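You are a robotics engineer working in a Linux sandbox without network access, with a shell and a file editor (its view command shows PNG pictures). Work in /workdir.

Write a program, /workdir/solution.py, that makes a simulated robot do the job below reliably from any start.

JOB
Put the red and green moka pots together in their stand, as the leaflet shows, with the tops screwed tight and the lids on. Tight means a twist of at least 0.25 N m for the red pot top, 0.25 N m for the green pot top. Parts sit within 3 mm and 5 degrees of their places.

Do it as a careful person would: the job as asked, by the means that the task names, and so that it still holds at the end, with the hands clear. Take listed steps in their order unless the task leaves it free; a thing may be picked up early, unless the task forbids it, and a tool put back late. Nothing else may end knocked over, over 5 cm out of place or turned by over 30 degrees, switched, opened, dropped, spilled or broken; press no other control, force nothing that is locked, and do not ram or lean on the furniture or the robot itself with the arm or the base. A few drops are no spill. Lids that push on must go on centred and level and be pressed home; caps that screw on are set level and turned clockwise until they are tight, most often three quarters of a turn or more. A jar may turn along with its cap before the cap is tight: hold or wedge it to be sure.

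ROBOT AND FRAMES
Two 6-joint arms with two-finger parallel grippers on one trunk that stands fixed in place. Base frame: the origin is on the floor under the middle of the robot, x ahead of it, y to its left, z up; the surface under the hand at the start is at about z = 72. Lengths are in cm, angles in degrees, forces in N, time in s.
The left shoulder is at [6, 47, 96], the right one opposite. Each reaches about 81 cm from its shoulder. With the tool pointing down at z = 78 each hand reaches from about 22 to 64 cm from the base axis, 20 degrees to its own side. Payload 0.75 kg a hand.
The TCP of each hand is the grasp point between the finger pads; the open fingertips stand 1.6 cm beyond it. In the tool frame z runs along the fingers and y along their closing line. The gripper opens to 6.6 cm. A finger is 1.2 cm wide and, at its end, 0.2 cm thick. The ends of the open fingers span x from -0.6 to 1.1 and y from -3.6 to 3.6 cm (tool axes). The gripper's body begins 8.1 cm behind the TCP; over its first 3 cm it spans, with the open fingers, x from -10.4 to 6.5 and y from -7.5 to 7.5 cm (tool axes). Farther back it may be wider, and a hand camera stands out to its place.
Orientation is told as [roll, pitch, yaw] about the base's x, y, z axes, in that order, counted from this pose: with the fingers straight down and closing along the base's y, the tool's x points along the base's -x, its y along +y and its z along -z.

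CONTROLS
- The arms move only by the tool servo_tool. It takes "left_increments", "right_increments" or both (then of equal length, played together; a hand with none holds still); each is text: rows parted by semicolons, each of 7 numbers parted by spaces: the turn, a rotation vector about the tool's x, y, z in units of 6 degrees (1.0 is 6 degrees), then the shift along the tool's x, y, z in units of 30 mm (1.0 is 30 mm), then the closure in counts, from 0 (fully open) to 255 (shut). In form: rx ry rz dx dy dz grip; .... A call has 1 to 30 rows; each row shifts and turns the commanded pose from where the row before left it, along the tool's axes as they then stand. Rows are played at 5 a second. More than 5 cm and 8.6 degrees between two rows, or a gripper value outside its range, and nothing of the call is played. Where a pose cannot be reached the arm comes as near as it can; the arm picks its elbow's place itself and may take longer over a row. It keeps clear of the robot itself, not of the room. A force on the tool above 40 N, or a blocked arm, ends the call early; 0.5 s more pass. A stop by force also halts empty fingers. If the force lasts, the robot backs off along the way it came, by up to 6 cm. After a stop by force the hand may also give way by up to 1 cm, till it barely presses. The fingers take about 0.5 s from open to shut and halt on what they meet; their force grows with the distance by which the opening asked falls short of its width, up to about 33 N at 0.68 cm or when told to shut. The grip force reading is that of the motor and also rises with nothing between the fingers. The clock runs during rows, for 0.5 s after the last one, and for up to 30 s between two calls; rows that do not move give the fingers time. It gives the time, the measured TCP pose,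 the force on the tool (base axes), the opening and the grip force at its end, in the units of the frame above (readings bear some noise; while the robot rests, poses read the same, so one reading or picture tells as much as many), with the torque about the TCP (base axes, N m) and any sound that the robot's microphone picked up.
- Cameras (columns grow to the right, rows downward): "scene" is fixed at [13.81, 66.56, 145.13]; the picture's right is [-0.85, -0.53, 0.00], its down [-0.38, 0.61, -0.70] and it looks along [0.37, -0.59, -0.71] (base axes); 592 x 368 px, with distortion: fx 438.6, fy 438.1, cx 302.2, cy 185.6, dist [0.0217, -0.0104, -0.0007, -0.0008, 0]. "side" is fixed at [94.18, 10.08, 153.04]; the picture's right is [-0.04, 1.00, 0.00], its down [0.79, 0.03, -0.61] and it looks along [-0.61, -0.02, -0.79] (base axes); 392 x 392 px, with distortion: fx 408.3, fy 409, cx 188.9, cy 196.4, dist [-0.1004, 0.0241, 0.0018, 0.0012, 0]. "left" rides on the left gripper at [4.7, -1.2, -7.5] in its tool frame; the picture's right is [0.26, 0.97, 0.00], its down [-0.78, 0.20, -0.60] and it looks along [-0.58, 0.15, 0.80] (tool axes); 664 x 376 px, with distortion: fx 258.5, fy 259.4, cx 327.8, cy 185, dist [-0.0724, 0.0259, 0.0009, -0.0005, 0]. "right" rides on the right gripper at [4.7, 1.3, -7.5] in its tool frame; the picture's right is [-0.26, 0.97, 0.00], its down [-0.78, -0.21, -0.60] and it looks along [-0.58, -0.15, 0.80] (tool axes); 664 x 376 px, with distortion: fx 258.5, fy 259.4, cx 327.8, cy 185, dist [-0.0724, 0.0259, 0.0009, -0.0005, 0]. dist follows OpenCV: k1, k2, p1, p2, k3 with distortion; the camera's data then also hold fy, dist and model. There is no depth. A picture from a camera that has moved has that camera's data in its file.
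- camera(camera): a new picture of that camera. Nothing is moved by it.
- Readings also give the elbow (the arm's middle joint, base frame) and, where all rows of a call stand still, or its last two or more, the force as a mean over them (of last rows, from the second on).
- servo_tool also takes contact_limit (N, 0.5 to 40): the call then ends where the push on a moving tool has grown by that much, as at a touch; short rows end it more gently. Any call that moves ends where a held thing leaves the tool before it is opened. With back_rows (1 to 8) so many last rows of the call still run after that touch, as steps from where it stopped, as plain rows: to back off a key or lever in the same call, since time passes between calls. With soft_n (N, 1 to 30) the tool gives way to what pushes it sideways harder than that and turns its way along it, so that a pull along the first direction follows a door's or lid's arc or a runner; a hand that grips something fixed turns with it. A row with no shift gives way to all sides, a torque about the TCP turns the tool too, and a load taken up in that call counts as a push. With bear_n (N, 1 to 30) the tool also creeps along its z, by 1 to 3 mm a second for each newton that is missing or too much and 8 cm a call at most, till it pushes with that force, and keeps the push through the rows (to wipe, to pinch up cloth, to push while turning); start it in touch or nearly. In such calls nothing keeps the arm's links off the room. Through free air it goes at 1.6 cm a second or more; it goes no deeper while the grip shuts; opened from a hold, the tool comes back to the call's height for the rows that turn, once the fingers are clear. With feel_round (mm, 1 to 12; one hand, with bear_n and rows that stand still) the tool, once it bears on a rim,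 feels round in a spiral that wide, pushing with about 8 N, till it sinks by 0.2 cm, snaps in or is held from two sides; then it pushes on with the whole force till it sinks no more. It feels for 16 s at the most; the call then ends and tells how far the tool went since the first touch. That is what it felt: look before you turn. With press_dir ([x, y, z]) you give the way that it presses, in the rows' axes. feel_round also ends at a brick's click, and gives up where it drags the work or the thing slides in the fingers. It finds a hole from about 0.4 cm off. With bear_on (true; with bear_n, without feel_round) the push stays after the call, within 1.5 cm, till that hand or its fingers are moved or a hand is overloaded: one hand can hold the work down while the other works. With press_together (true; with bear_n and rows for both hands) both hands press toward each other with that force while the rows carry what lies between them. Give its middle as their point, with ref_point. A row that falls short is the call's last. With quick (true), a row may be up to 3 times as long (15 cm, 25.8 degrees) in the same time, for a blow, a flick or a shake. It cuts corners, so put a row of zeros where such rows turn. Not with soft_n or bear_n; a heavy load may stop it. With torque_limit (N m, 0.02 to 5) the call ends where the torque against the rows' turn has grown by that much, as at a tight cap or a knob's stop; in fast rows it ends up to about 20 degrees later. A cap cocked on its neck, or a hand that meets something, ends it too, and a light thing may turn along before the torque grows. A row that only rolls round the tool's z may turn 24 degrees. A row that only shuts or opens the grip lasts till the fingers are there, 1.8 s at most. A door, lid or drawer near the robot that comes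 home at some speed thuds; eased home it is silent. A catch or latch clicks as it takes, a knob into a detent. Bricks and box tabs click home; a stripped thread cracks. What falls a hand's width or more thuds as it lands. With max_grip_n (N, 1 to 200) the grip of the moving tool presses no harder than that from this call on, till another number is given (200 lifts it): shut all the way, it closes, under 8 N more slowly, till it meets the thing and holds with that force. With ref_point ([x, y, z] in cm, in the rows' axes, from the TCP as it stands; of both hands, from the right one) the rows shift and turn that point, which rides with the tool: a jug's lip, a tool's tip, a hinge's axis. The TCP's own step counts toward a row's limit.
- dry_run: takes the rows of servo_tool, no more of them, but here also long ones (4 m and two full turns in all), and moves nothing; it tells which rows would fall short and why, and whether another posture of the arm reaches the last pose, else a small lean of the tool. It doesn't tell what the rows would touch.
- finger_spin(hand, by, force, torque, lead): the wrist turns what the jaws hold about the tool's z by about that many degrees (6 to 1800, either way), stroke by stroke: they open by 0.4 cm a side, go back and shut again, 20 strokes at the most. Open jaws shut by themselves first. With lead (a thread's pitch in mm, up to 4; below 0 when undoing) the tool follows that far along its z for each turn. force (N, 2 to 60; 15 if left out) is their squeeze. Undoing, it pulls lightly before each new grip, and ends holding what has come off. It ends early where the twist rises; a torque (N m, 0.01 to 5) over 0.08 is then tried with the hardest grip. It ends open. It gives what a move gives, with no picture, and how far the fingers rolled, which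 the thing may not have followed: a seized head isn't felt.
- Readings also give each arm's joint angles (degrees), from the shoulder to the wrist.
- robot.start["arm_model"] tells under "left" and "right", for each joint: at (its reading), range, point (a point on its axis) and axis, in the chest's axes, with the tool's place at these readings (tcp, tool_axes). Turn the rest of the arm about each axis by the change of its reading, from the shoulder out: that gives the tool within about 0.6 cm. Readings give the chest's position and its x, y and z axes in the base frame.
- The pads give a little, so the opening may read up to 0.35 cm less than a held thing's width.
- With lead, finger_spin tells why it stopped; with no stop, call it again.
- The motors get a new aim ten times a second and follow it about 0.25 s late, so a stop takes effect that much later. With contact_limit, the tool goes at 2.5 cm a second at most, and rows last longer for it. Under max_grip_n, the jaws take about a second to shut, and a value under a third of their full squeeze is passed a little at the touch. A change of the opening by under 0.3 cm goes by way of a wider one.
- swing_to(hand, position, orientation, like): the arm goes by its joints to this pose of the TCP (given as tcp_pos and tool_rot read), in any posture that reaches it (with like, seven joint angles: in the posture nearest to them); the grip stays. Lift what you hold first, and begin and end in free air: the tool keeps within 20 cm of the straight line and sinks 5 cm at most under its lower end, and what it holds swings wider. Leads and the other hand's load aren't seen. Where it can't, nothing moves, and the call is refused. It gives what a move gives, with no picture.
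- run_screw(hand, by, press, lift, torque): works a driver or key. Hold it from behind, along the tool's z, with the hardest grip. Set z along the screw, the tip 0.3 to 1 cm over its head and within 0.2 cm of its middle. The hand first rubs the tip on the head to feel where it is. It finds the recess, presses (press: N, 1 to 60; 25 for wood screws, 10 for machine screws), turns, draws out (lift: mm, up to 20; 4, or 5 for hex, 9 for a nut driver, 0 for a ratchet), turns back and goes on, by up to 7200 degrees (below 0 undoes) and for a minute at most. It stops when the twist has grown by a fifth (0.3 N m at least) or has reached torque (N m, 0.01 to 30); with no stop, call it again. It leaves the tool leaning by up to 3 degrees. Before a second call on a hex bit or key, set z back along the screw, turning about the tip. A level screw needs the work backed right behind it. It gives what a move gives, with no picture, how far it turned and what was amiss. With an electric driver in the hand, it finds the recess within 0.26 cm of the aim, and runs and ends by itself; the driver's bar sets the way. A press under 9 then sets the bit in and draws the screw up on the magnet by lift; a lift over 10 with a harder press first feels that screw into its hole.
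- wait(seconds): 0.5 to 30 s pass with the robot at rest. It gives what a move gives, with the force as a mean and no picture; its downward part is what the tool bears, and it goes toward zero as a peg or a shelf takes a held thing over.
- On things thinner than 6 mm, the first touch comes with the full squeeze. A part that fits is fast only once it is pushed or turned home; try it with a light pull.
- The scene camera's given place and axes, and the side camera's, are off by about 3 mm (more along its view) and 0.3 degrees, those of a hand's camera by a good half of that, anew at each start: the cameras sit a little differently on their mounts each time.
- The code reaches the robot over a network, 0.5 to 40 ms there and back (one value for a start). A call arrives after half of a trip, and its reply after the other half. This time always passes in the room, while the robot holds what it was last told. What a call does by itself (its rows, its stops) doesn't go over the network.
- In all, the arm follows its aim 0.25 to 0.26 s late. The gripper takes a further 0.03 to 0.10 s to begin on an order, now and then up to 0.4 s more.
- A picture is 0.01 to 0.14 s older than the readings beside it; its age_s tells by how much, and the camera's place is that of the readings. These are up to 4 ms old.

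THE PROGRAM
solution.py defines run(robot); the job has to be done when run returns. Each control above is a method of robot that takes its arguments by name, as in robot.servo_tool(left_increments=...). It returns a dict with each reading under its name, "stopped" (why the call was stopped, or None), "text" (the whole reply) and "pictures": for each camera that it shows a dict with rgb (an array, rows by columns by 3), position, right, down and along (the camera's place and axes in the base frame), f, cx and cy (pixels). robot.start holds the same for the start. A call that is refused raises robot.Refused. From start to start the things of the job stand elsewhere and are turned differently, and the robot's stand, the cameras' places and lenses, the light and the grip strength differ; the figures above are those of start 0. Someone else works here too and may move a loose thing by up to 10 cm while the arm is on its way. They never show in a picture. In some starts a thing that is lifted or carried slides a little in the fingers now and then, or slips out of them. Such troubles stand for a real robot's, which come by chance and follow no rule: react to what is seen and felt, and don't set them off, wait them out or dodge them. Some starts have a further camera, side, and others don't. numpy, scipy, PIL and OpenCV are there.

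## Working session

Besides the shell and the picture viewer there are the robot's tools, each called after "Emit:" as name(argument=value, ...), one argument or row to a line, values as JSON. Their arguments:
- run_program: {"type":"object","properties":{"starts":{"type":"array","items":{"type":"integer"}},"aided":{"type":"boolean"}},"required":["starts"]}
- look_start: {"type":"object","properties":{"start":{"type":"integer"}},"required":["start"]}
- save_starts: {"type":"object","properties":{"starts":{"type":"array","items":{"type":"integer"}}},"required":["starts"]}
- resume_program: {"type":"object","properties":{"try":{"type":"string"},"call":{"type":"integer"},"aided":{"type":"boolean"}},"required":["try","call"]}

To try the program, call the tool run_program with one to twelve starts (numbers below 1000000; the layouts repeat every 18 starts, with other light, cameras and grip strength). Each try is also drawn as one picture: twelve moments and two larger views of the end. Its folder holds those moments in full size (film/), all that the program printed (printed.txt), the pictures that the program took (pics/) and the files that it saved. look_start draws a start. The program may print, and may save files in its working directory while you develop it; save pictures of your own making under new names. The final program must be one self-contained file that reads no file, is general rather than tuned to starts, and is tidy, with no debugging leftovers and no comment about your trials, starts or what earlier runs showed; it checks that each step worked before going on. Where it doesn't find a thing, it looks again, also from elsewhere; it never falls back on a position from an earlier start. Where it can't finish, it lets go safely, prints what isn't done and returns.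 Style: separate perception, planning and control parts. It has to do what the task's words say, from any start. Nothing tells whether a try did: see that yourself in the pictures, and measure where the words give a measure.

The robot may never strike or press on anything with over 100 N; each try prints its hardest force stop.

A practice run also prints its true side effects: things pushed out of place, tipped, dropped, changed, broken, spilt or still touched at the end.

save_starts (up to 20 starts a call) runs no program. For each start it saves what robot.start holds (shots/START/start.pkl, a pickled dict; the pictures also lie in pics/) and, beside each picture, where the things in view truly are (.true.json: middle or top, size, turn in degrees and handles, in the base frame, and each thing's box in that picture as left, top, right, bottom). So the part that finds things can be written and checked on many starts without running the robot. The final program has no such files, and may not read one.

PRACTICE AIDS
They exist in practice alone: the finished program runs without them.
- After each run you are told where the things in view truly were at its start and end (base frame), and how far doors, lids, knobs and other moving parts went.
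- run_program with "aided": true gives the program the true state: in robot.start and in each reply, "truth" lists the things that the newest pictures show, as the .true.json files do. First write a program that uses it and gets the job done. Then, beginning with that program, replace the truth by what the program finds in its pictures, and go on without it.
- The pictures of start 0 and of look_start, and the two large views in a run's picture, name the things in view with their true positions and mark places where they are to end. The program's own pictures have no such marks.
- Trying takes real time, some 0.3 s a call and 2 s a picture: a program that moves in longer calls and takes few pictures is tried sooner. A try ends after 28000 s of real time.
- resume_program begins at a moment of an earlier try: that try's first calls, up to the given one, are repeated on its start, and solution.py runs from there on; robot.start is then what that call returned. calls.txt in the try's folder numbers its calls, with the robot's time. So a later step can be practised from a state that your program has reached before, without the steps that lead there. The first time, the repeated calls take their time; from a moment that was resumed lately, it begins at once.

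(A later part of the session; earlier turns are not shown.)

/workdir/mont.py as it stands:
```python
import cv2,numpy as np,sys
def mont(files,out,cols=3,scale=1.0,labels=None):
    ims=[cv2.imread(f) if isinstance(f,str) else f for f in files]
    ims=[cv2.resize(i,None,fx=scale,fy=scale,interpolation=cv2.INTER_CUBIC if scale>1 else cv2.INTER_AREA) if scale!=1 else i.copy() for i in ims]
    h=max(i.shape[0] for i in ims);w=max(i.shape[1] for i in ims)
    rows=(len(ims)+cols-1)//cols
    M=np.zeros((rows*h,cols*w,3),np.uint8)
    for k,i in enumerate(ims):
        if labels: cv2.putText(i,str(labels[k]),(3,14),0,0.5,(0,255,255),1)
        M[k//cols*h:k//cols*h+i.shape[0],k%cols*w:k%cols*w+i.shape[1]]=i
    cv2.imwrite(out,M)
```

View /workdir/v/a.png

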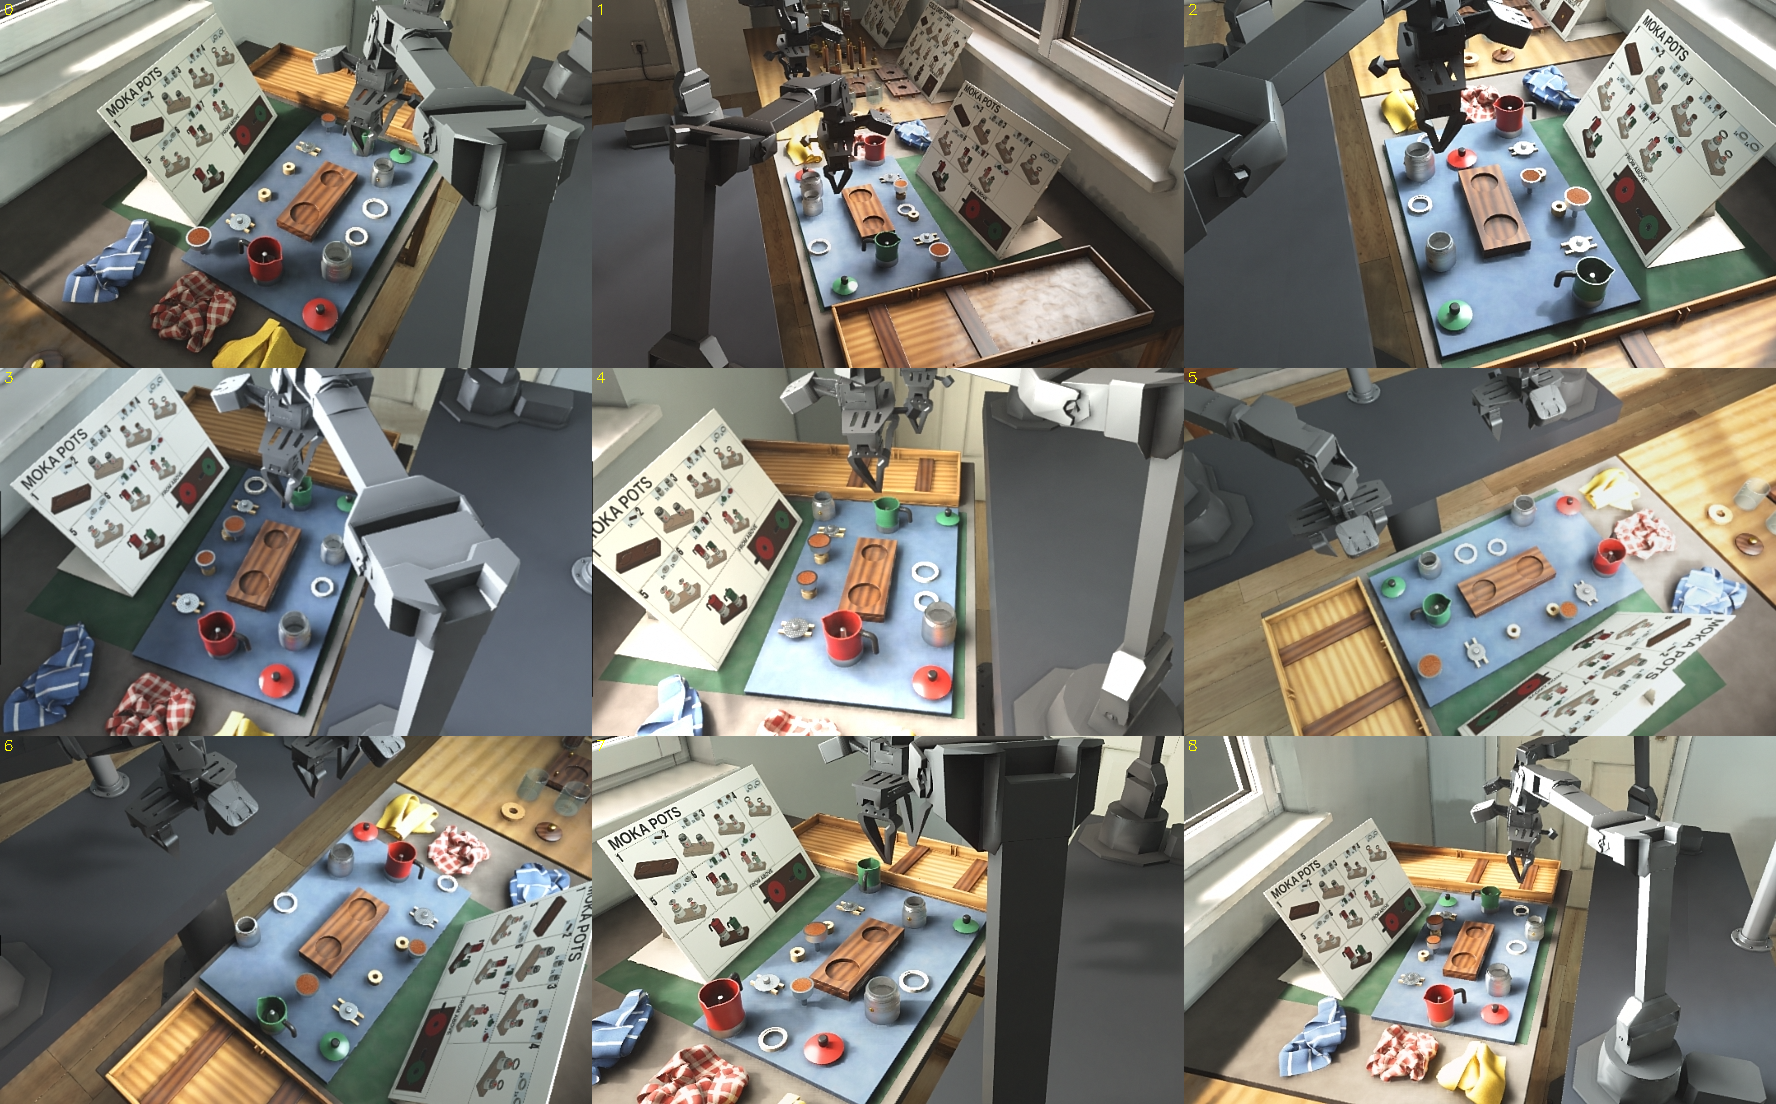

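View /workdir/v/b.png

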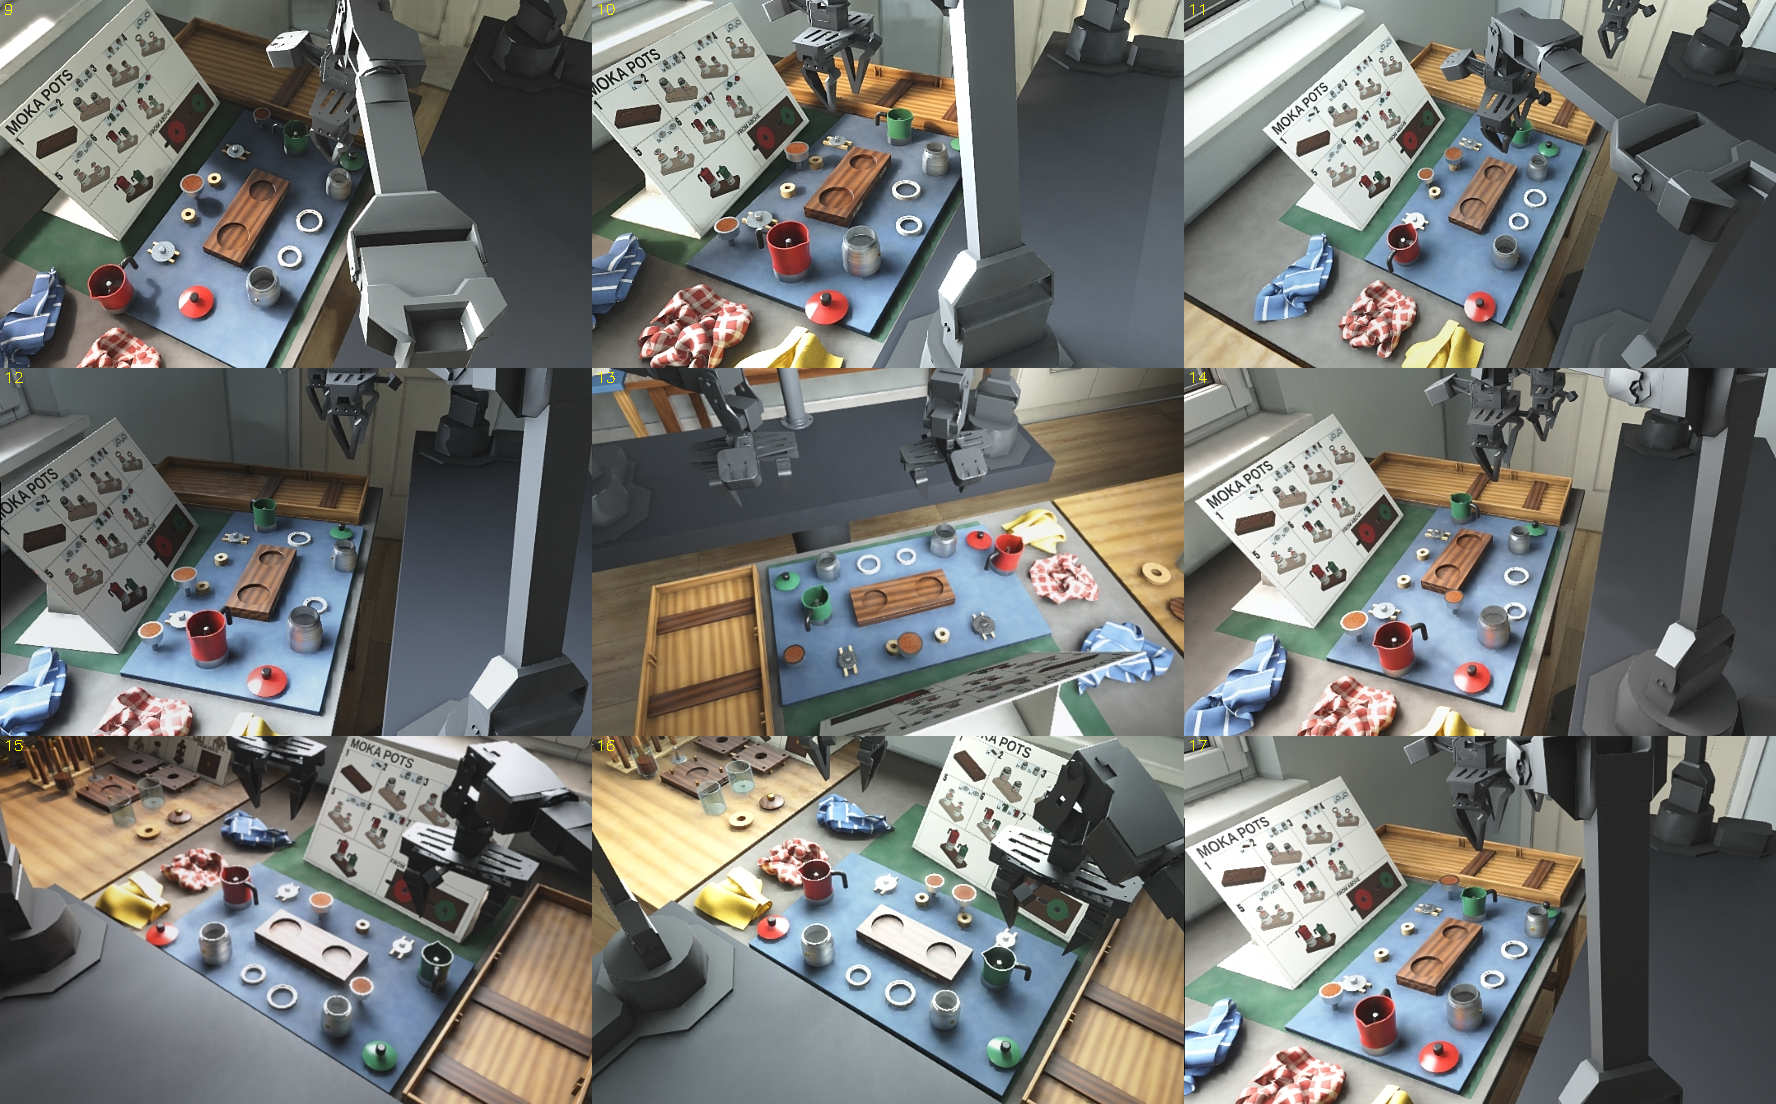

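View /workdir/v/c.png

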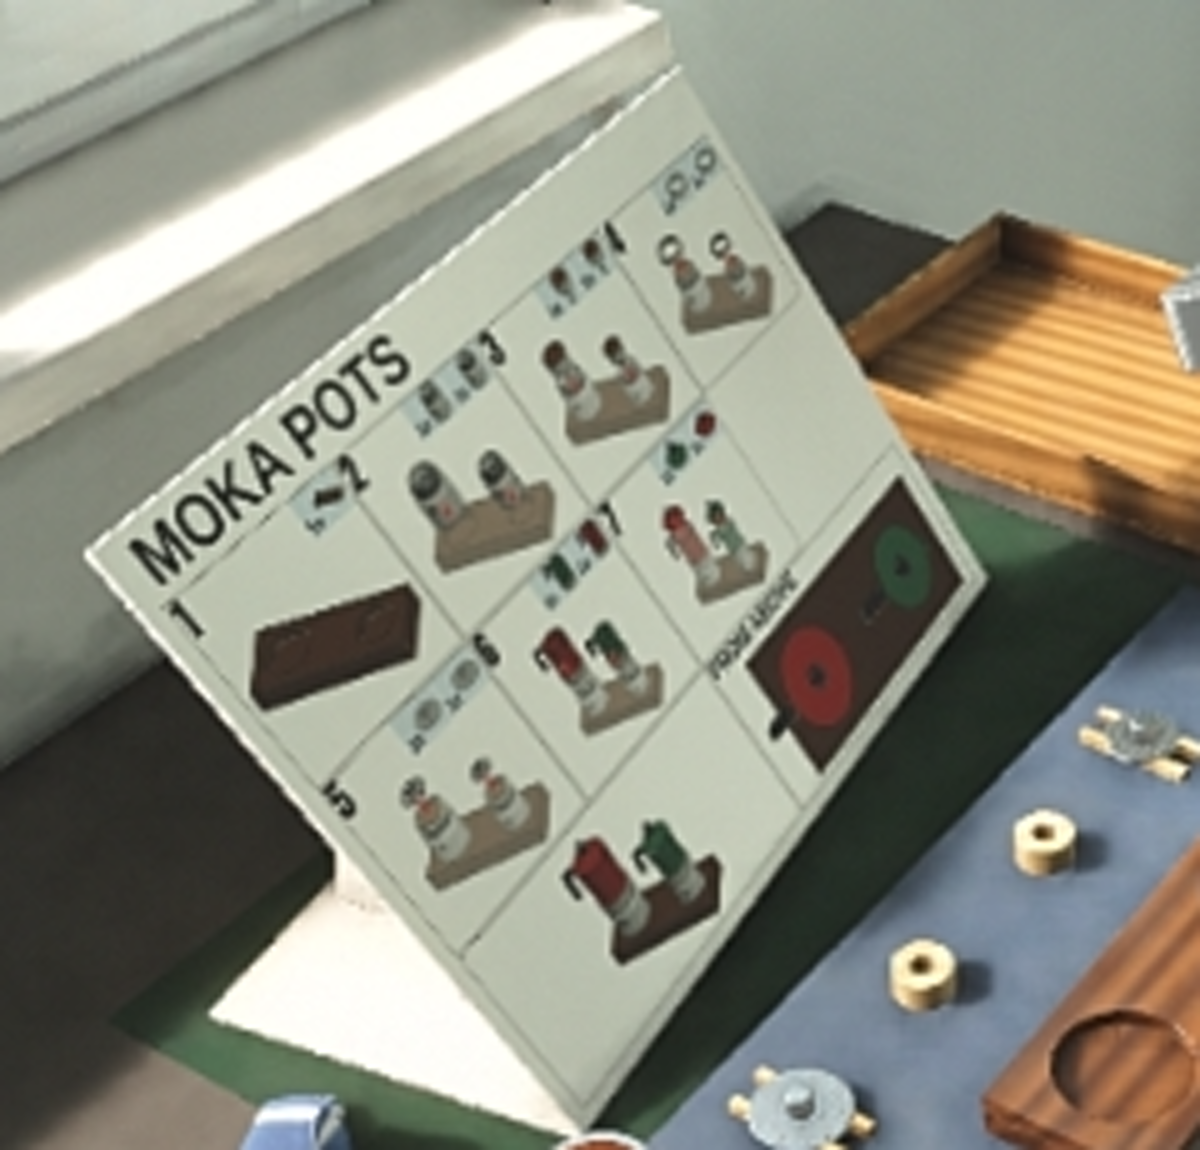

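```bash
cd /workdir; python3 -c "
import json,pickle,glob
T={}
for i in range(18):
    T[i]={}
    for f in glob.glob(f'shots/{i}/pics/*.true.json'):
        for t in json.load(open(f))['things']: T[i][t['name']]=t
names=sorted({n for i in T for n in T[i]})
for n in names:
    if not any(k in n for k in ['pot','boiler','funnel','gasket','filter','board']): 
        print('other',n); continue
    print(n, T[0].get(n,{}).get('size'))
    print('   ','; '.join(f\"{i}:{T[i][n]['centre'][0]},{T[i][n]['centre'][1]},{T[i][n]['foot_top_z'][0]},y{T[i][n]['yaw']:.0f}\"+(f\",t{T[i][n]['tilt']}\" if T[i][n]['tilt'] else '') if n in T[i] else f'{i}:-' for i in T))
for i in range(18):
    s=pickle.load(open(f'shots/{i}/start.pkl','rb'))
    print(i,s['left_tcp_pos'],s['right_tcp_pos'],s['chest position'],s['arm_model']['left']['point'][1],{k:(v['rgb'].shape[:2],round(v['f'])) for k,v in s['pictures'].items()},s['pictures']['scene']['position'], s['pictures'].get('side',{}).get('position'))
"
```

```text
green pot lid [5.4, 5.4, 3.1]
    0:35.3,-14.2,73.2,y121; 1:32.8,-15.8,73.2,y-89; 2:30.4,-22.0,73.2,y-173; 3:29.2,-10.7,73.2,y-89; 4:26.0,-9.7,73.2,y115; 5:34.0,-16.0,73.2,y-90; 6:56.2,-13.4,73.2,y37; 7:30.9,-12.4,73.2,y-108; 8:58.7,-13.0,73.2,y-25; 9:32.1,-10.6,73.2,y180; 10:26.4,-12.0,73.2,y67; 11:36.9,-4.3,73.2,y160; 12:31.8,-14.6,73.2,y30; 13:29.0,-10.6,73.2,y-91; 14:34.0,-6.0,73.2,y-90; 15:27.9,-5.7,73.2,y-104; 16:29.8,-1.1,73.2,y-18; 17:30.4,-16.5,73.2,y-2
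green pot top [8.6, 5.4, 6.4]
    0:46.1,-11.9,73.2,y-180; 1:42.5,-9.5,73.2,y-22; 2:50.5,-24.0,73.2,y-17; 3:40.7,-5.9,73.2,y-116; 4:37.8,-5.5,73.2,y-9; 5:45.0,-11.7,73.2,y77; 6:45.9,-16.9,73.2,y179; 7:56.4,-15.4,73.2,y-71; 8:47.3,-13.0,73.2,y-180; 9:46.6,-9.0,73.2,y-180; 10:41.6,-9.0,73.2,y180; 11:46.6,-4.0,73.2,y-180; 12:51.3,-14.7,73.2,y145; 13:41.0,-6.0,73.2,y149; 14:51.9,-5.4,73.2,y-18; 15:46.7,-5.5,73.2,y24; 16:42.7,5.1,73.2,y106; 17:43.9,-10.3,73.2,y51
large boiler [6.0, 6.0, 6.2]
    0:33.3,22.7,73.2,y-90; 1:32.2,20.9,73.2,y-89; 2:32.6,12.9,73.2,y-91; 3:28.4,26.0,73.2,y-89; 4:26.4,24.0,73.2,y20; 5:31.4,20.1,73.2,y159; 6:31.7,21.3,73.2,y-90; 7:34.4,17.2,73.2,y174; 8:36.1,19.9,73.2,y-71; 9:35.1,25.0,73.2,y-173; 10:30.5,27.7,73.2,y-86; 11:34.0,30.7,73.2,y-90; 12:32.4,20.9,73.2,y-90; 13:29.4,26.1,73.2,y-91; 14:34.0,30.7,73.2,y-90; 15:29.0,30.7,73.2,y-90; 16:28.6,36.6,73.2,y-90; 17:33.5,20.8,73.2,y-91
large filled funnel [4.8, 4.8, 5.3]
    0:57.7,32.9,73.2,y-165; 1:54.5,-15.8,73.2,y42; 2:57.3,-7.9,73.2,y125; 3:49.2,8.0,73.2,y37; 4:51.5,7.0,73.2,y-90; 5:55.9,-16.6,73.2,y112; 6:45.8,-8.6,73.2,y170; 7:53.9,8.4,73.2,y114; 8:57.2,3.1,73.2,y-90; 9:57.9,12.2,73.2,y-94; 10:53.8,9.6,73.2,y49; 11:56.5,12.0,73.2,y-90; 12:57.2,14.0,73.2,y171; 13:54.1,9.6,73.2,y-165; 14:57.7,38.7,73.2,y-178; 15:49.1,20.6,73.2,y68; 16:53.8,20.0,73.2,y148; 17:53.4,-13.9,73.2,y26
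large filter plate [4.5, 4.5, 1.2]
    0:55.8,23.1,73.9,y-90; 1:54.7,21.6,73.9,y-89; 2:55.1,13.0,73.9,y-91; 3:50.9,26.7,73.9,y-89; 4:51.5,26.0,73.9,y-90; 5:56.5,21.0,73.9,y-90; 6:54.2,21.6,73.9,y-90; 7:55.9,21.1,73.9,y-90; 8:57.1,22.1,73.9,y-90; 9:56.5,26.0,73.9,y-90; 10:51.5,26.0,73.9,y-90; 11:56.5,31.0,73.9,y-90; 12:54.9,21.2,73.9,y-90; 13:51.9,26.2,73.9,y-91; 14:56.5,31.0,73.9,y-90; 15:51.5,31.0,73.9,y-90; 16:51.1,37.0,73.9,y-90; 17:56.0,20.8,73.9,y-91
large gasket [5.3, 5.3, 0.8]
    0:33.4,4.5,73.2,y-90; 1:29.8,-1.4,73.2,y-141; 2:36.6,21.9,73.2,y-100; 3:52.1,-8.7,73.2,y132; 4:29.8,8.5,73.2,y-139; 5:34.0,2.5,73.2,y-90; 6:28.3,5.4,73.2,y91; 7:33.0,7.9,73.2,y109; 8:34.7,3.5,73.2,y-90; 9:34.0,7.5,73.2,y-90; 10:31.4,7.4,73.2,y-157; 11:34.0,12.5,73.2,y-90; 12:40.8,-10.1,73.2,y-40; 13:29.2,7.9,73.2,y-91; 14:34.0,12.5,73.2,y-90; 15:28.0,14.0,73.2,y29; 16:29.8,19.0,73.2,y-122; 17:32.3,-0.5,73.2,y74
other moka leaflet
moka parts board [54.0, 33.0, 2.8]
    0:44.4,9.1,72.0,y-90; 1:43.4,7.4,72.0,y-89; 2:43.5,-0.9,72.0,y-91; 3:39.7,12.5,72.0,y-89; 4:40.0,12.0,72.0,y-90; 5:45.0,7.0,72.0,y-90; 6:42.7,7.6,72.0,y-90; 7:44.4,7.1,72.0,y-90; 8:45.6,8.0,72.0,y-90; 9:45.0,12.0,72.0,y-90; 10:40.0,12.0,72.0,y-90; 11:45.0,17.0,72.0,y-90; 12:43.4,7.2,72.0,y-90; 13:40.3,12.3,72.0,y-91; 14:45.0,17.0,72.0,y-90; 15:40.0,17.0,72.0,y-90; 16:39.7,22.9,72.0,y-90; 17:44.4,6.9,72.0,y-91
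pot stand [21.0, 8.4, 2.4]
    0:44.9,9.1,73.2,y-90; 1:43.9,7.4,73.2,y-89; 2:43.0,-2.2,73.2,y87; 3:40.2,12.5,73.2,y-89; 4:40.5,12.0,73.2,y-90; 5:45.5,7.0,73.2,y-90; 6:43.2,7.6,73.2,y-90; 7:44.9,7.1,73.2,y-90; 8:46.1,8.0,73.2,y-90; 9:45.5,12.0,73.2,y-90; 10:41.5,10.8,73.2,y-87; 11:45.5,17.0,73.2,y-90; 12:43.9,7.2,73.2,y-90; 13:40.8,12.3,73.2,y-91; 14:47.6,11.9,73.2,y86; 15:40.5,17.0,73.2,y-90; 16:40.2,22.9,73.2,y-90; 17:44.9,6.9,73.2,y-91
other red napkin
red pot lid [6.2, 6.2, 3.1]
    0:31.0,32.5,73.2,y-89; 1:32.1,30.2,73.2,y-89; 2:41.7,14.0,73.2,y-177; 3:28.2,35.3,73.2,y-89; 4:26.9,34.2,73.2,y154; 5:34.1,32.3,73.2,y124; 6:29.9,34.2,73.2,y90; 7:38.4,28.6,73.2,y139; 8:34.8,28.5,73.2,y3; 9:45.3,32.0,73.2,y-35; 10:31.0,37.9,73.2,y-152; 11:33.9,42.9,73.2,y-44; 12:36.0,31.0,73.2,y109; 13:29.5,35.4,73.2,y-91; 14:34.8,40.7,73.2,y116; 15:26.1,42.7,73.2,y-2; 16:28.4,48.2,73.2,y149; 17:33.7,30.1,73.2,y-91
red pot top [9.4, 6.2, 7.4]
    0:45.8,30.1,73.2,y-180; 1:51.7,32.7,73.2,y-6; 2:56.2,20.6,73.2,y172; 3:39.0,32.2,73.2,y0; 4:40.4,30.0,73.2,y-13; 5:51.9,30.2,73.2,y-45; 6:44.3,28.6,73.2,y180; 7:56.1,30.0,73.2,y108; 8:45.2,30.9,73.2,y37; 9:58.5,35.6,73.2,y87; 10:41.6,33.0,73.2,y180; 11:53.5,40.6,73.2,y-87; 12:46.4,26.0,73.2,y74; 13:38.7,36.0,73.2,y107; 14:47.4,40.0,73.2,y54; 15:42.9,36.3,73.2,y86; 16:41.5,45.5,73.2,y125; 17:44.6,29.0,73.2,y104
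small boiler [5.2, 5.2, 5.4]
    0:36.0,-4.4,73.2,y-176; 1:31.1,13.6,73.2,y177; 2:31.1,-10.5,73.2,y-55; 3:27.8,4.9,73.2,y-59; 4:54.6,-8.4,73.2,y177; 5:34.0,-6.7,73.2,y-90; 6:28.0,-6.3,73.2,y-180; 7:41.4,-9.2,73.2,y-177; 8:31.1,-3.2,73.2,y-177; 9:31.8,-2.2,73.2,y20; 10:29.0,-1.7,73.2,y-90; 11:36.6,4.9,73.2,y8; 12:29.3,-2.8,73.2,y117; 13:29.1,-1.3,73.2,y-91; 14:36.1,2.2,73.2,y-13; 15:29.0,3.3,73.2,y-90; 16:30.3,10.3,73.2,y-32; 17:30.3,-8.8,73.2,y-180
small filled funnel [4.0, 4.0, 4.5]
    0:55.4,-13.8,73.2,y5; 1:54.8,12.6,73.2,y-89; 2:51.7,0.6,73.2,y-69; 3:51.1,17.7,73.2,y-89; 4:51.5,17.0,73.2,y-90; 5:59.1,13.6,73.2,y97; 6:57.6,11.9,73.2,y-110; 7:47.3,21.7,73.2,y16; 8:55.1,10.3,73.2,y139; 9:54.8,-11.6,73.2,y-174; 10:52.4,32.5,73.2,y-85; 11:59.7,20.2,73.2,y51; 12:56.6,28.3,73.2,y125; 13:49.7,-11.1,73.2,y79; 14:43.2,26.7,73.2,y115; 15:35.5,2.7,73.2,y-87; 16:54.1,27.0,73.2,y-178; 17:55.6,27.1,73.2,y107
small filter plate [3.7, 3.7, 1.2]
    0:55.9,-4.9,73.9,y-90; 1:55.1,-6.4,73.9,y-89; 2:54.9,-15.0,73.9,y-91; 3:51.5,-1.3,73.9,y-89; 4:51.5,-2.0,73.9,y-90; 5:56.5,-7.0,73.9,y-90; 6:54.2,-6.4,73.9,y-90; 7:55.9,-6.9,73.9,y-90; 8:57.2,-5.9,73.9,y-90; 9:56.5,-2.0,73.9,y-90; 10:51.5,-2.0,73.9,y-90; 11:56.5,3.0,73.9,y-90; 12:54.9,-6.8,73.9,y-90; 13:51.6,-1.8,73.9,y-91; 14:56.5,3.0,73.9,y-90; 15:51.5,3.0,73.9,y-90; 16:51.3,9.0,73.9,y-90; 17:55.7,-7.2,73.9,y-91
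small gasket [4.5, 4.5, 0.8]
    0:33.3,13.5,73.2,y-90; 1:54.2,6.1,73.2,y34; 2:30.4,3.5,73.2,y92; 3:27.2,13.4,73.2,y28; 4:29.0,16.5,73.2,y-90; 5:36.1,9.9,73.2,y104; 6:53.6,32.9,73.2,y151; 7:46.7,30.7,73.2,y-179; 8:36.6,-13.7,73.2,y104; 9:34.0,16.5,73.2,y-90; 10:27.0,16.5,73.2,y-165; 11:34.9,20.6,73.2,y-72; 12:32.4,11.7,73.2,y-90; 13:29.3,16.9,73.2,y-91; 14:31.7,23.2,73.2,y-118; 15:29.0,21.5,73.2,y-90; 16:28.6,27.4,73.2,y-90; 17:32.9,9.7,73.2,y-174
other walnut divider
other yellow bar cloth
0 [33.67, 10.92, 97.99] [37.75, -17.9, 98.44] [-0.01, -0.01, 95.99] [6.0, 47.0, 0.0] {'scene': ((368, 592), 439), 'right': ((376, 664), 258), 'left': ((376, 664), 258), 'side': ((392, 392), 408)} [ 13.81  66.56 145.13] [ 94.18  10.08 153.04]
1 [30.74, 17.71, 106.37] [34.06, -9.48, 97.43] [-0.01, -0.01, 96.01] [6.0, 47.0, 0.0] {'scene': ((368, 592), 504), 'right': ((376, 664), 258), 'left': ((376, 664), 258), 'side': ((392, 392), 410)} [ 19.03 -92.62 153.86] [ 95.34  21.89 151.41]
2 [38.81, 15.52, 95.03] [31.48, -16.28, 105.72] [-0.01, -0.0, 96.0] [6.0, 47.0, 0.0] {'scene': ((368, 592), 504), 'right': ((376, 664), 258), 'left': ((376, 664), 258), 'side': ((392, 392), 404)} [ 21.99 -64.38 142.2 ] [ 89.01 -38.78 142.2 ]
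3 [30.86, 17.39, 106.02] [33.19, -12.29, 103.21] [-0.03, 0.01, 96.01] [6.0, 47.0, 0.0] {'scene': ((368, 592), 465), 'right': ((376, 664), 258), 'left': ((376, 664), 258), 'side': ((392, 392), 401)} [ 12.19  63.54 154.07] [ 70.97 -26.92 154.07]
4 [37.15, 19.24, 103.29] [33.69, -10.86, 97.48] [-0.0, -0.02, 96.03] [6.0, 47.0, 0.0] {'scene': ((368, 592), 472), 'right': ((376, 664), 258), 'left': ((376, 664), 258), 'side': ((392, 392), 402)} [ 27.44  77.94 139.39] [ 89.78  17.53 149.64]
5 [32.36, 14.34, 104.78] [36.94, -19.5, 98.43] [0.01, 0.01, 96.01] [6.0, 47.0, 0.0] {'scene': ((368, 592), 408), 'right': ((376, 664), 258), 'left': ((376, 664), 258), 'side': ((392, 392), 482)} [ 82.41 -18.92 155.69] [-14.37 -76.66 213.8 ]
6 [32.74, 13.54, 104.58] [26.86, -10.97, 107.56] [-0.0, 0.01, 96.01] [6.0, 47.0, 0.0] {'scene': ((368, 592), 444), 'right': ((376, 664), 258), 'left': ((376, 664), 258), 'side': ((392, 392), 482)} [ 67.05 -36.24 155.48] [-15.97 -72.13 218.94]
7 [32.45, 14.2, 104.36] [36.17, -20.99, 105.96] [-0.01, -0.01, 96.0] [6.0, 47.0, 0.0] {'scene': ((368, 592), 498), 'right': ((376, 664), 258), 'left': ((376, 664), 258), 'side': ((392, 392), 482)} [  4.08  69.25 135.21] [-27.15 125.02 174.45]
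8 [32.4, 14.38, 103.5] [37.34, -18.75, 97.09] [-0.02, 0.01, 96.0] [6.0, 47.0, 0.0] {'scene': ((368, 592), 504), 'right': ((376, 664), 258), 'left': ((376, 664), 258), 'side': ((392, 392), 482)} [ 18.1  106.32 156.09] [  3.05 180.32 205.05]
9 [26.31, 12.34, 107.22] [33.93, -10.07, 103.07] [0.0, 0.02, 96.0] [6.0, 47.0, 0.0] {'scene': ((368, 592), 504), 'right': ((376, 664), 258), 'left': ((376, 664), 258), 'side': ((392, 392), 482)} [ 11.97  57.43 160.35] [ 81.    70.01 188.51]
10 [38.13, 17.22, 97.32] [32.37, -14.37, 101.94] [-0.01, 0.0, 95.99] [6.0, 47.0, 0.0] {'scene': ((368, 592), 504), 'right': ((376, 664), 258), 'left': ((376, 664), 258), 'side': ((392, 392), 392)} [  2.86  77.21 132.35] [ 78.11  62.94 138.19]
11 [37.76, 23.39, 102.96] [28.04, -7.24, 105.77] [0.01, 0.02, 95.99] [6.0, 47.0, 0.0] {'scene': ((368, 592), 408), 'right': ((376, 664), 258), 'left': ((376, 664), 258), 'side': ((392, 392), 393)} [ 18.97  72.02 152.37] [ 72.7  -17.23 156.82]
12 [27.27, 9.89, 106.1] [37.22, -19.05, 101.34] [-0.01, 0.0, 96.0] [6.0, 47.0, 0.0] {'scene': ((368, 592), 464), 'right': ((376, 664), 258), 'left': ((376, 664), 258), 'side': ((392, 392), 482)} [ 19.39  76.96 132.19] [ 17.45 -92.52 148.6 ]
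13 [36.19, 20.96, 97.82] [33.82, -10.59, 101.67] [0.02, -0.0, 96.0] [6.0, 47.0, 0.0] {'scene': ((368, 592), 413), 'right': ((376, 664), 258), 'left': ((376, 664), 258), 'side': ((392, 392), 482)} [ 90.53  -4.28 145.57] [-32.93 -64.08 210.49]
14 [37.18, 19.14, 103.11] [33.86, -10.26, 98.51] [0.03, 0.02, 95.99] [6.0, 47.0, 0.0] {'scene': ((368, 592), 434), 'right': ((376, 664), 258), 'left': ((376, 664), 258), 'side': ((392, 392), 411)} [ 19.22  83.53 135.83] [ 98.62  11.21 147.21]
15 [38.85, 22.97, 103.81] [34.37, -8.36, 100.56] [0.01, 0.0, 96.01] [6.0, 47.0, 0.0] {'scene': ((368, 592), 503), 'right': ((376, 664), 258), 'left': ((376, 664), 258), 'side': ((392, 392), 482)} [-14.92 -21.75 143.17] [  4.78 111.45 154.41]
16 [39.88, 36.1, 106.21] [29.01, -0.12, 104.28] [-0.0, -0.0, 96.01] [6.0, 47.0, 0.0] {'scene': ((368, 592), 499), 'right': ((376, 664), 258), 'left': ((376, 664), 258), 'side': ((392, 392), 390)} [-11.57  -7.9  148.22] [ 67.6  -23.85 146.34]
17 [33.5, 11.54, 104.01] [32.43, -14.13, 101.48] [-0.0, 0.0, 96.01] [6.0, 47.0, 0.0] {'scene': ((368, 592), 485), 'right': ((376, 664), 258), 'left': ((376, 664), 258), 'side': ((392, 392), 341)} [  6.73  73.87 133.43] [ 64.93 -58.9  133.43]
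```

Emit:
look_start(
  start=4,
)

```text
time_s: 0.0
left_tcp_pos: [37.15, 19.24, 103.29]
left_tool_rot: [0.4, 0.5, -0.1]
left_contact_force: [-1.2, -0.1, -0.4]
left_moment: [-0.03, -0.01, 0.0]
left_grip_width: 6.58
left_finger_force: 0.0
left_joint angles: [41.7, 11.8, 0.0, 79.9, 0.1, 89.0, 41.6]
left_elbow: [15.01, 38.87, 124.03]
right_tcp_pos: [33.69, -10.86, 97.48]
right_tool_rot: [-0.6, 0.4, 0.0]
right_contact_force: [-0.2, 1.0, 0.2]
right_moment: [0.03, 0.02, -0.02]
right_grip_width: 6.6
right_finger_force: 0.1
right_joint angles: [52.5, 20.6, 0.0, 78.1, 0.0, 82.1, 52.4]
right_elbow: [15.79, -34.25, 121.93]
chest position: [-0.0, -0.02, 96.03]
chest axes: [[1.0, 0.0, 0.0], [0.0, 1.0, 0.0], [0.0, 0.0, 1.0]]
pictures: runs/002_start4/pics/000_scene.png, runs/002_start4/pics/000_right.png, runs/002_start4/pics/000_left.png, runs/002_start4/pics/000_side.png
```

```bash
cd /workdir; ls -R runs; python3 -c "
from mont import *
mont([f'shots/{i}/pics/000_left.png' for i in range(9)],'v/a.png',3,1,list(range(9)))
mont([f'shots/{i}/pics/000_side.png' for i in range(18)],'v/b.png',5,1,list(range(18)))
mont([f'runs/002_start4/pics/000_{c}.png' for c in ['scene','left']],'v/c.png',1,2)
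"
```

```text
runs:
002_start4

runs/002_start4:
pics

runs/002_start4/pics:
000_left.json
000_left.png
000_right.json
000_right.png
000_scene.json
000_scene.png
000_side.json
000_side.png
```

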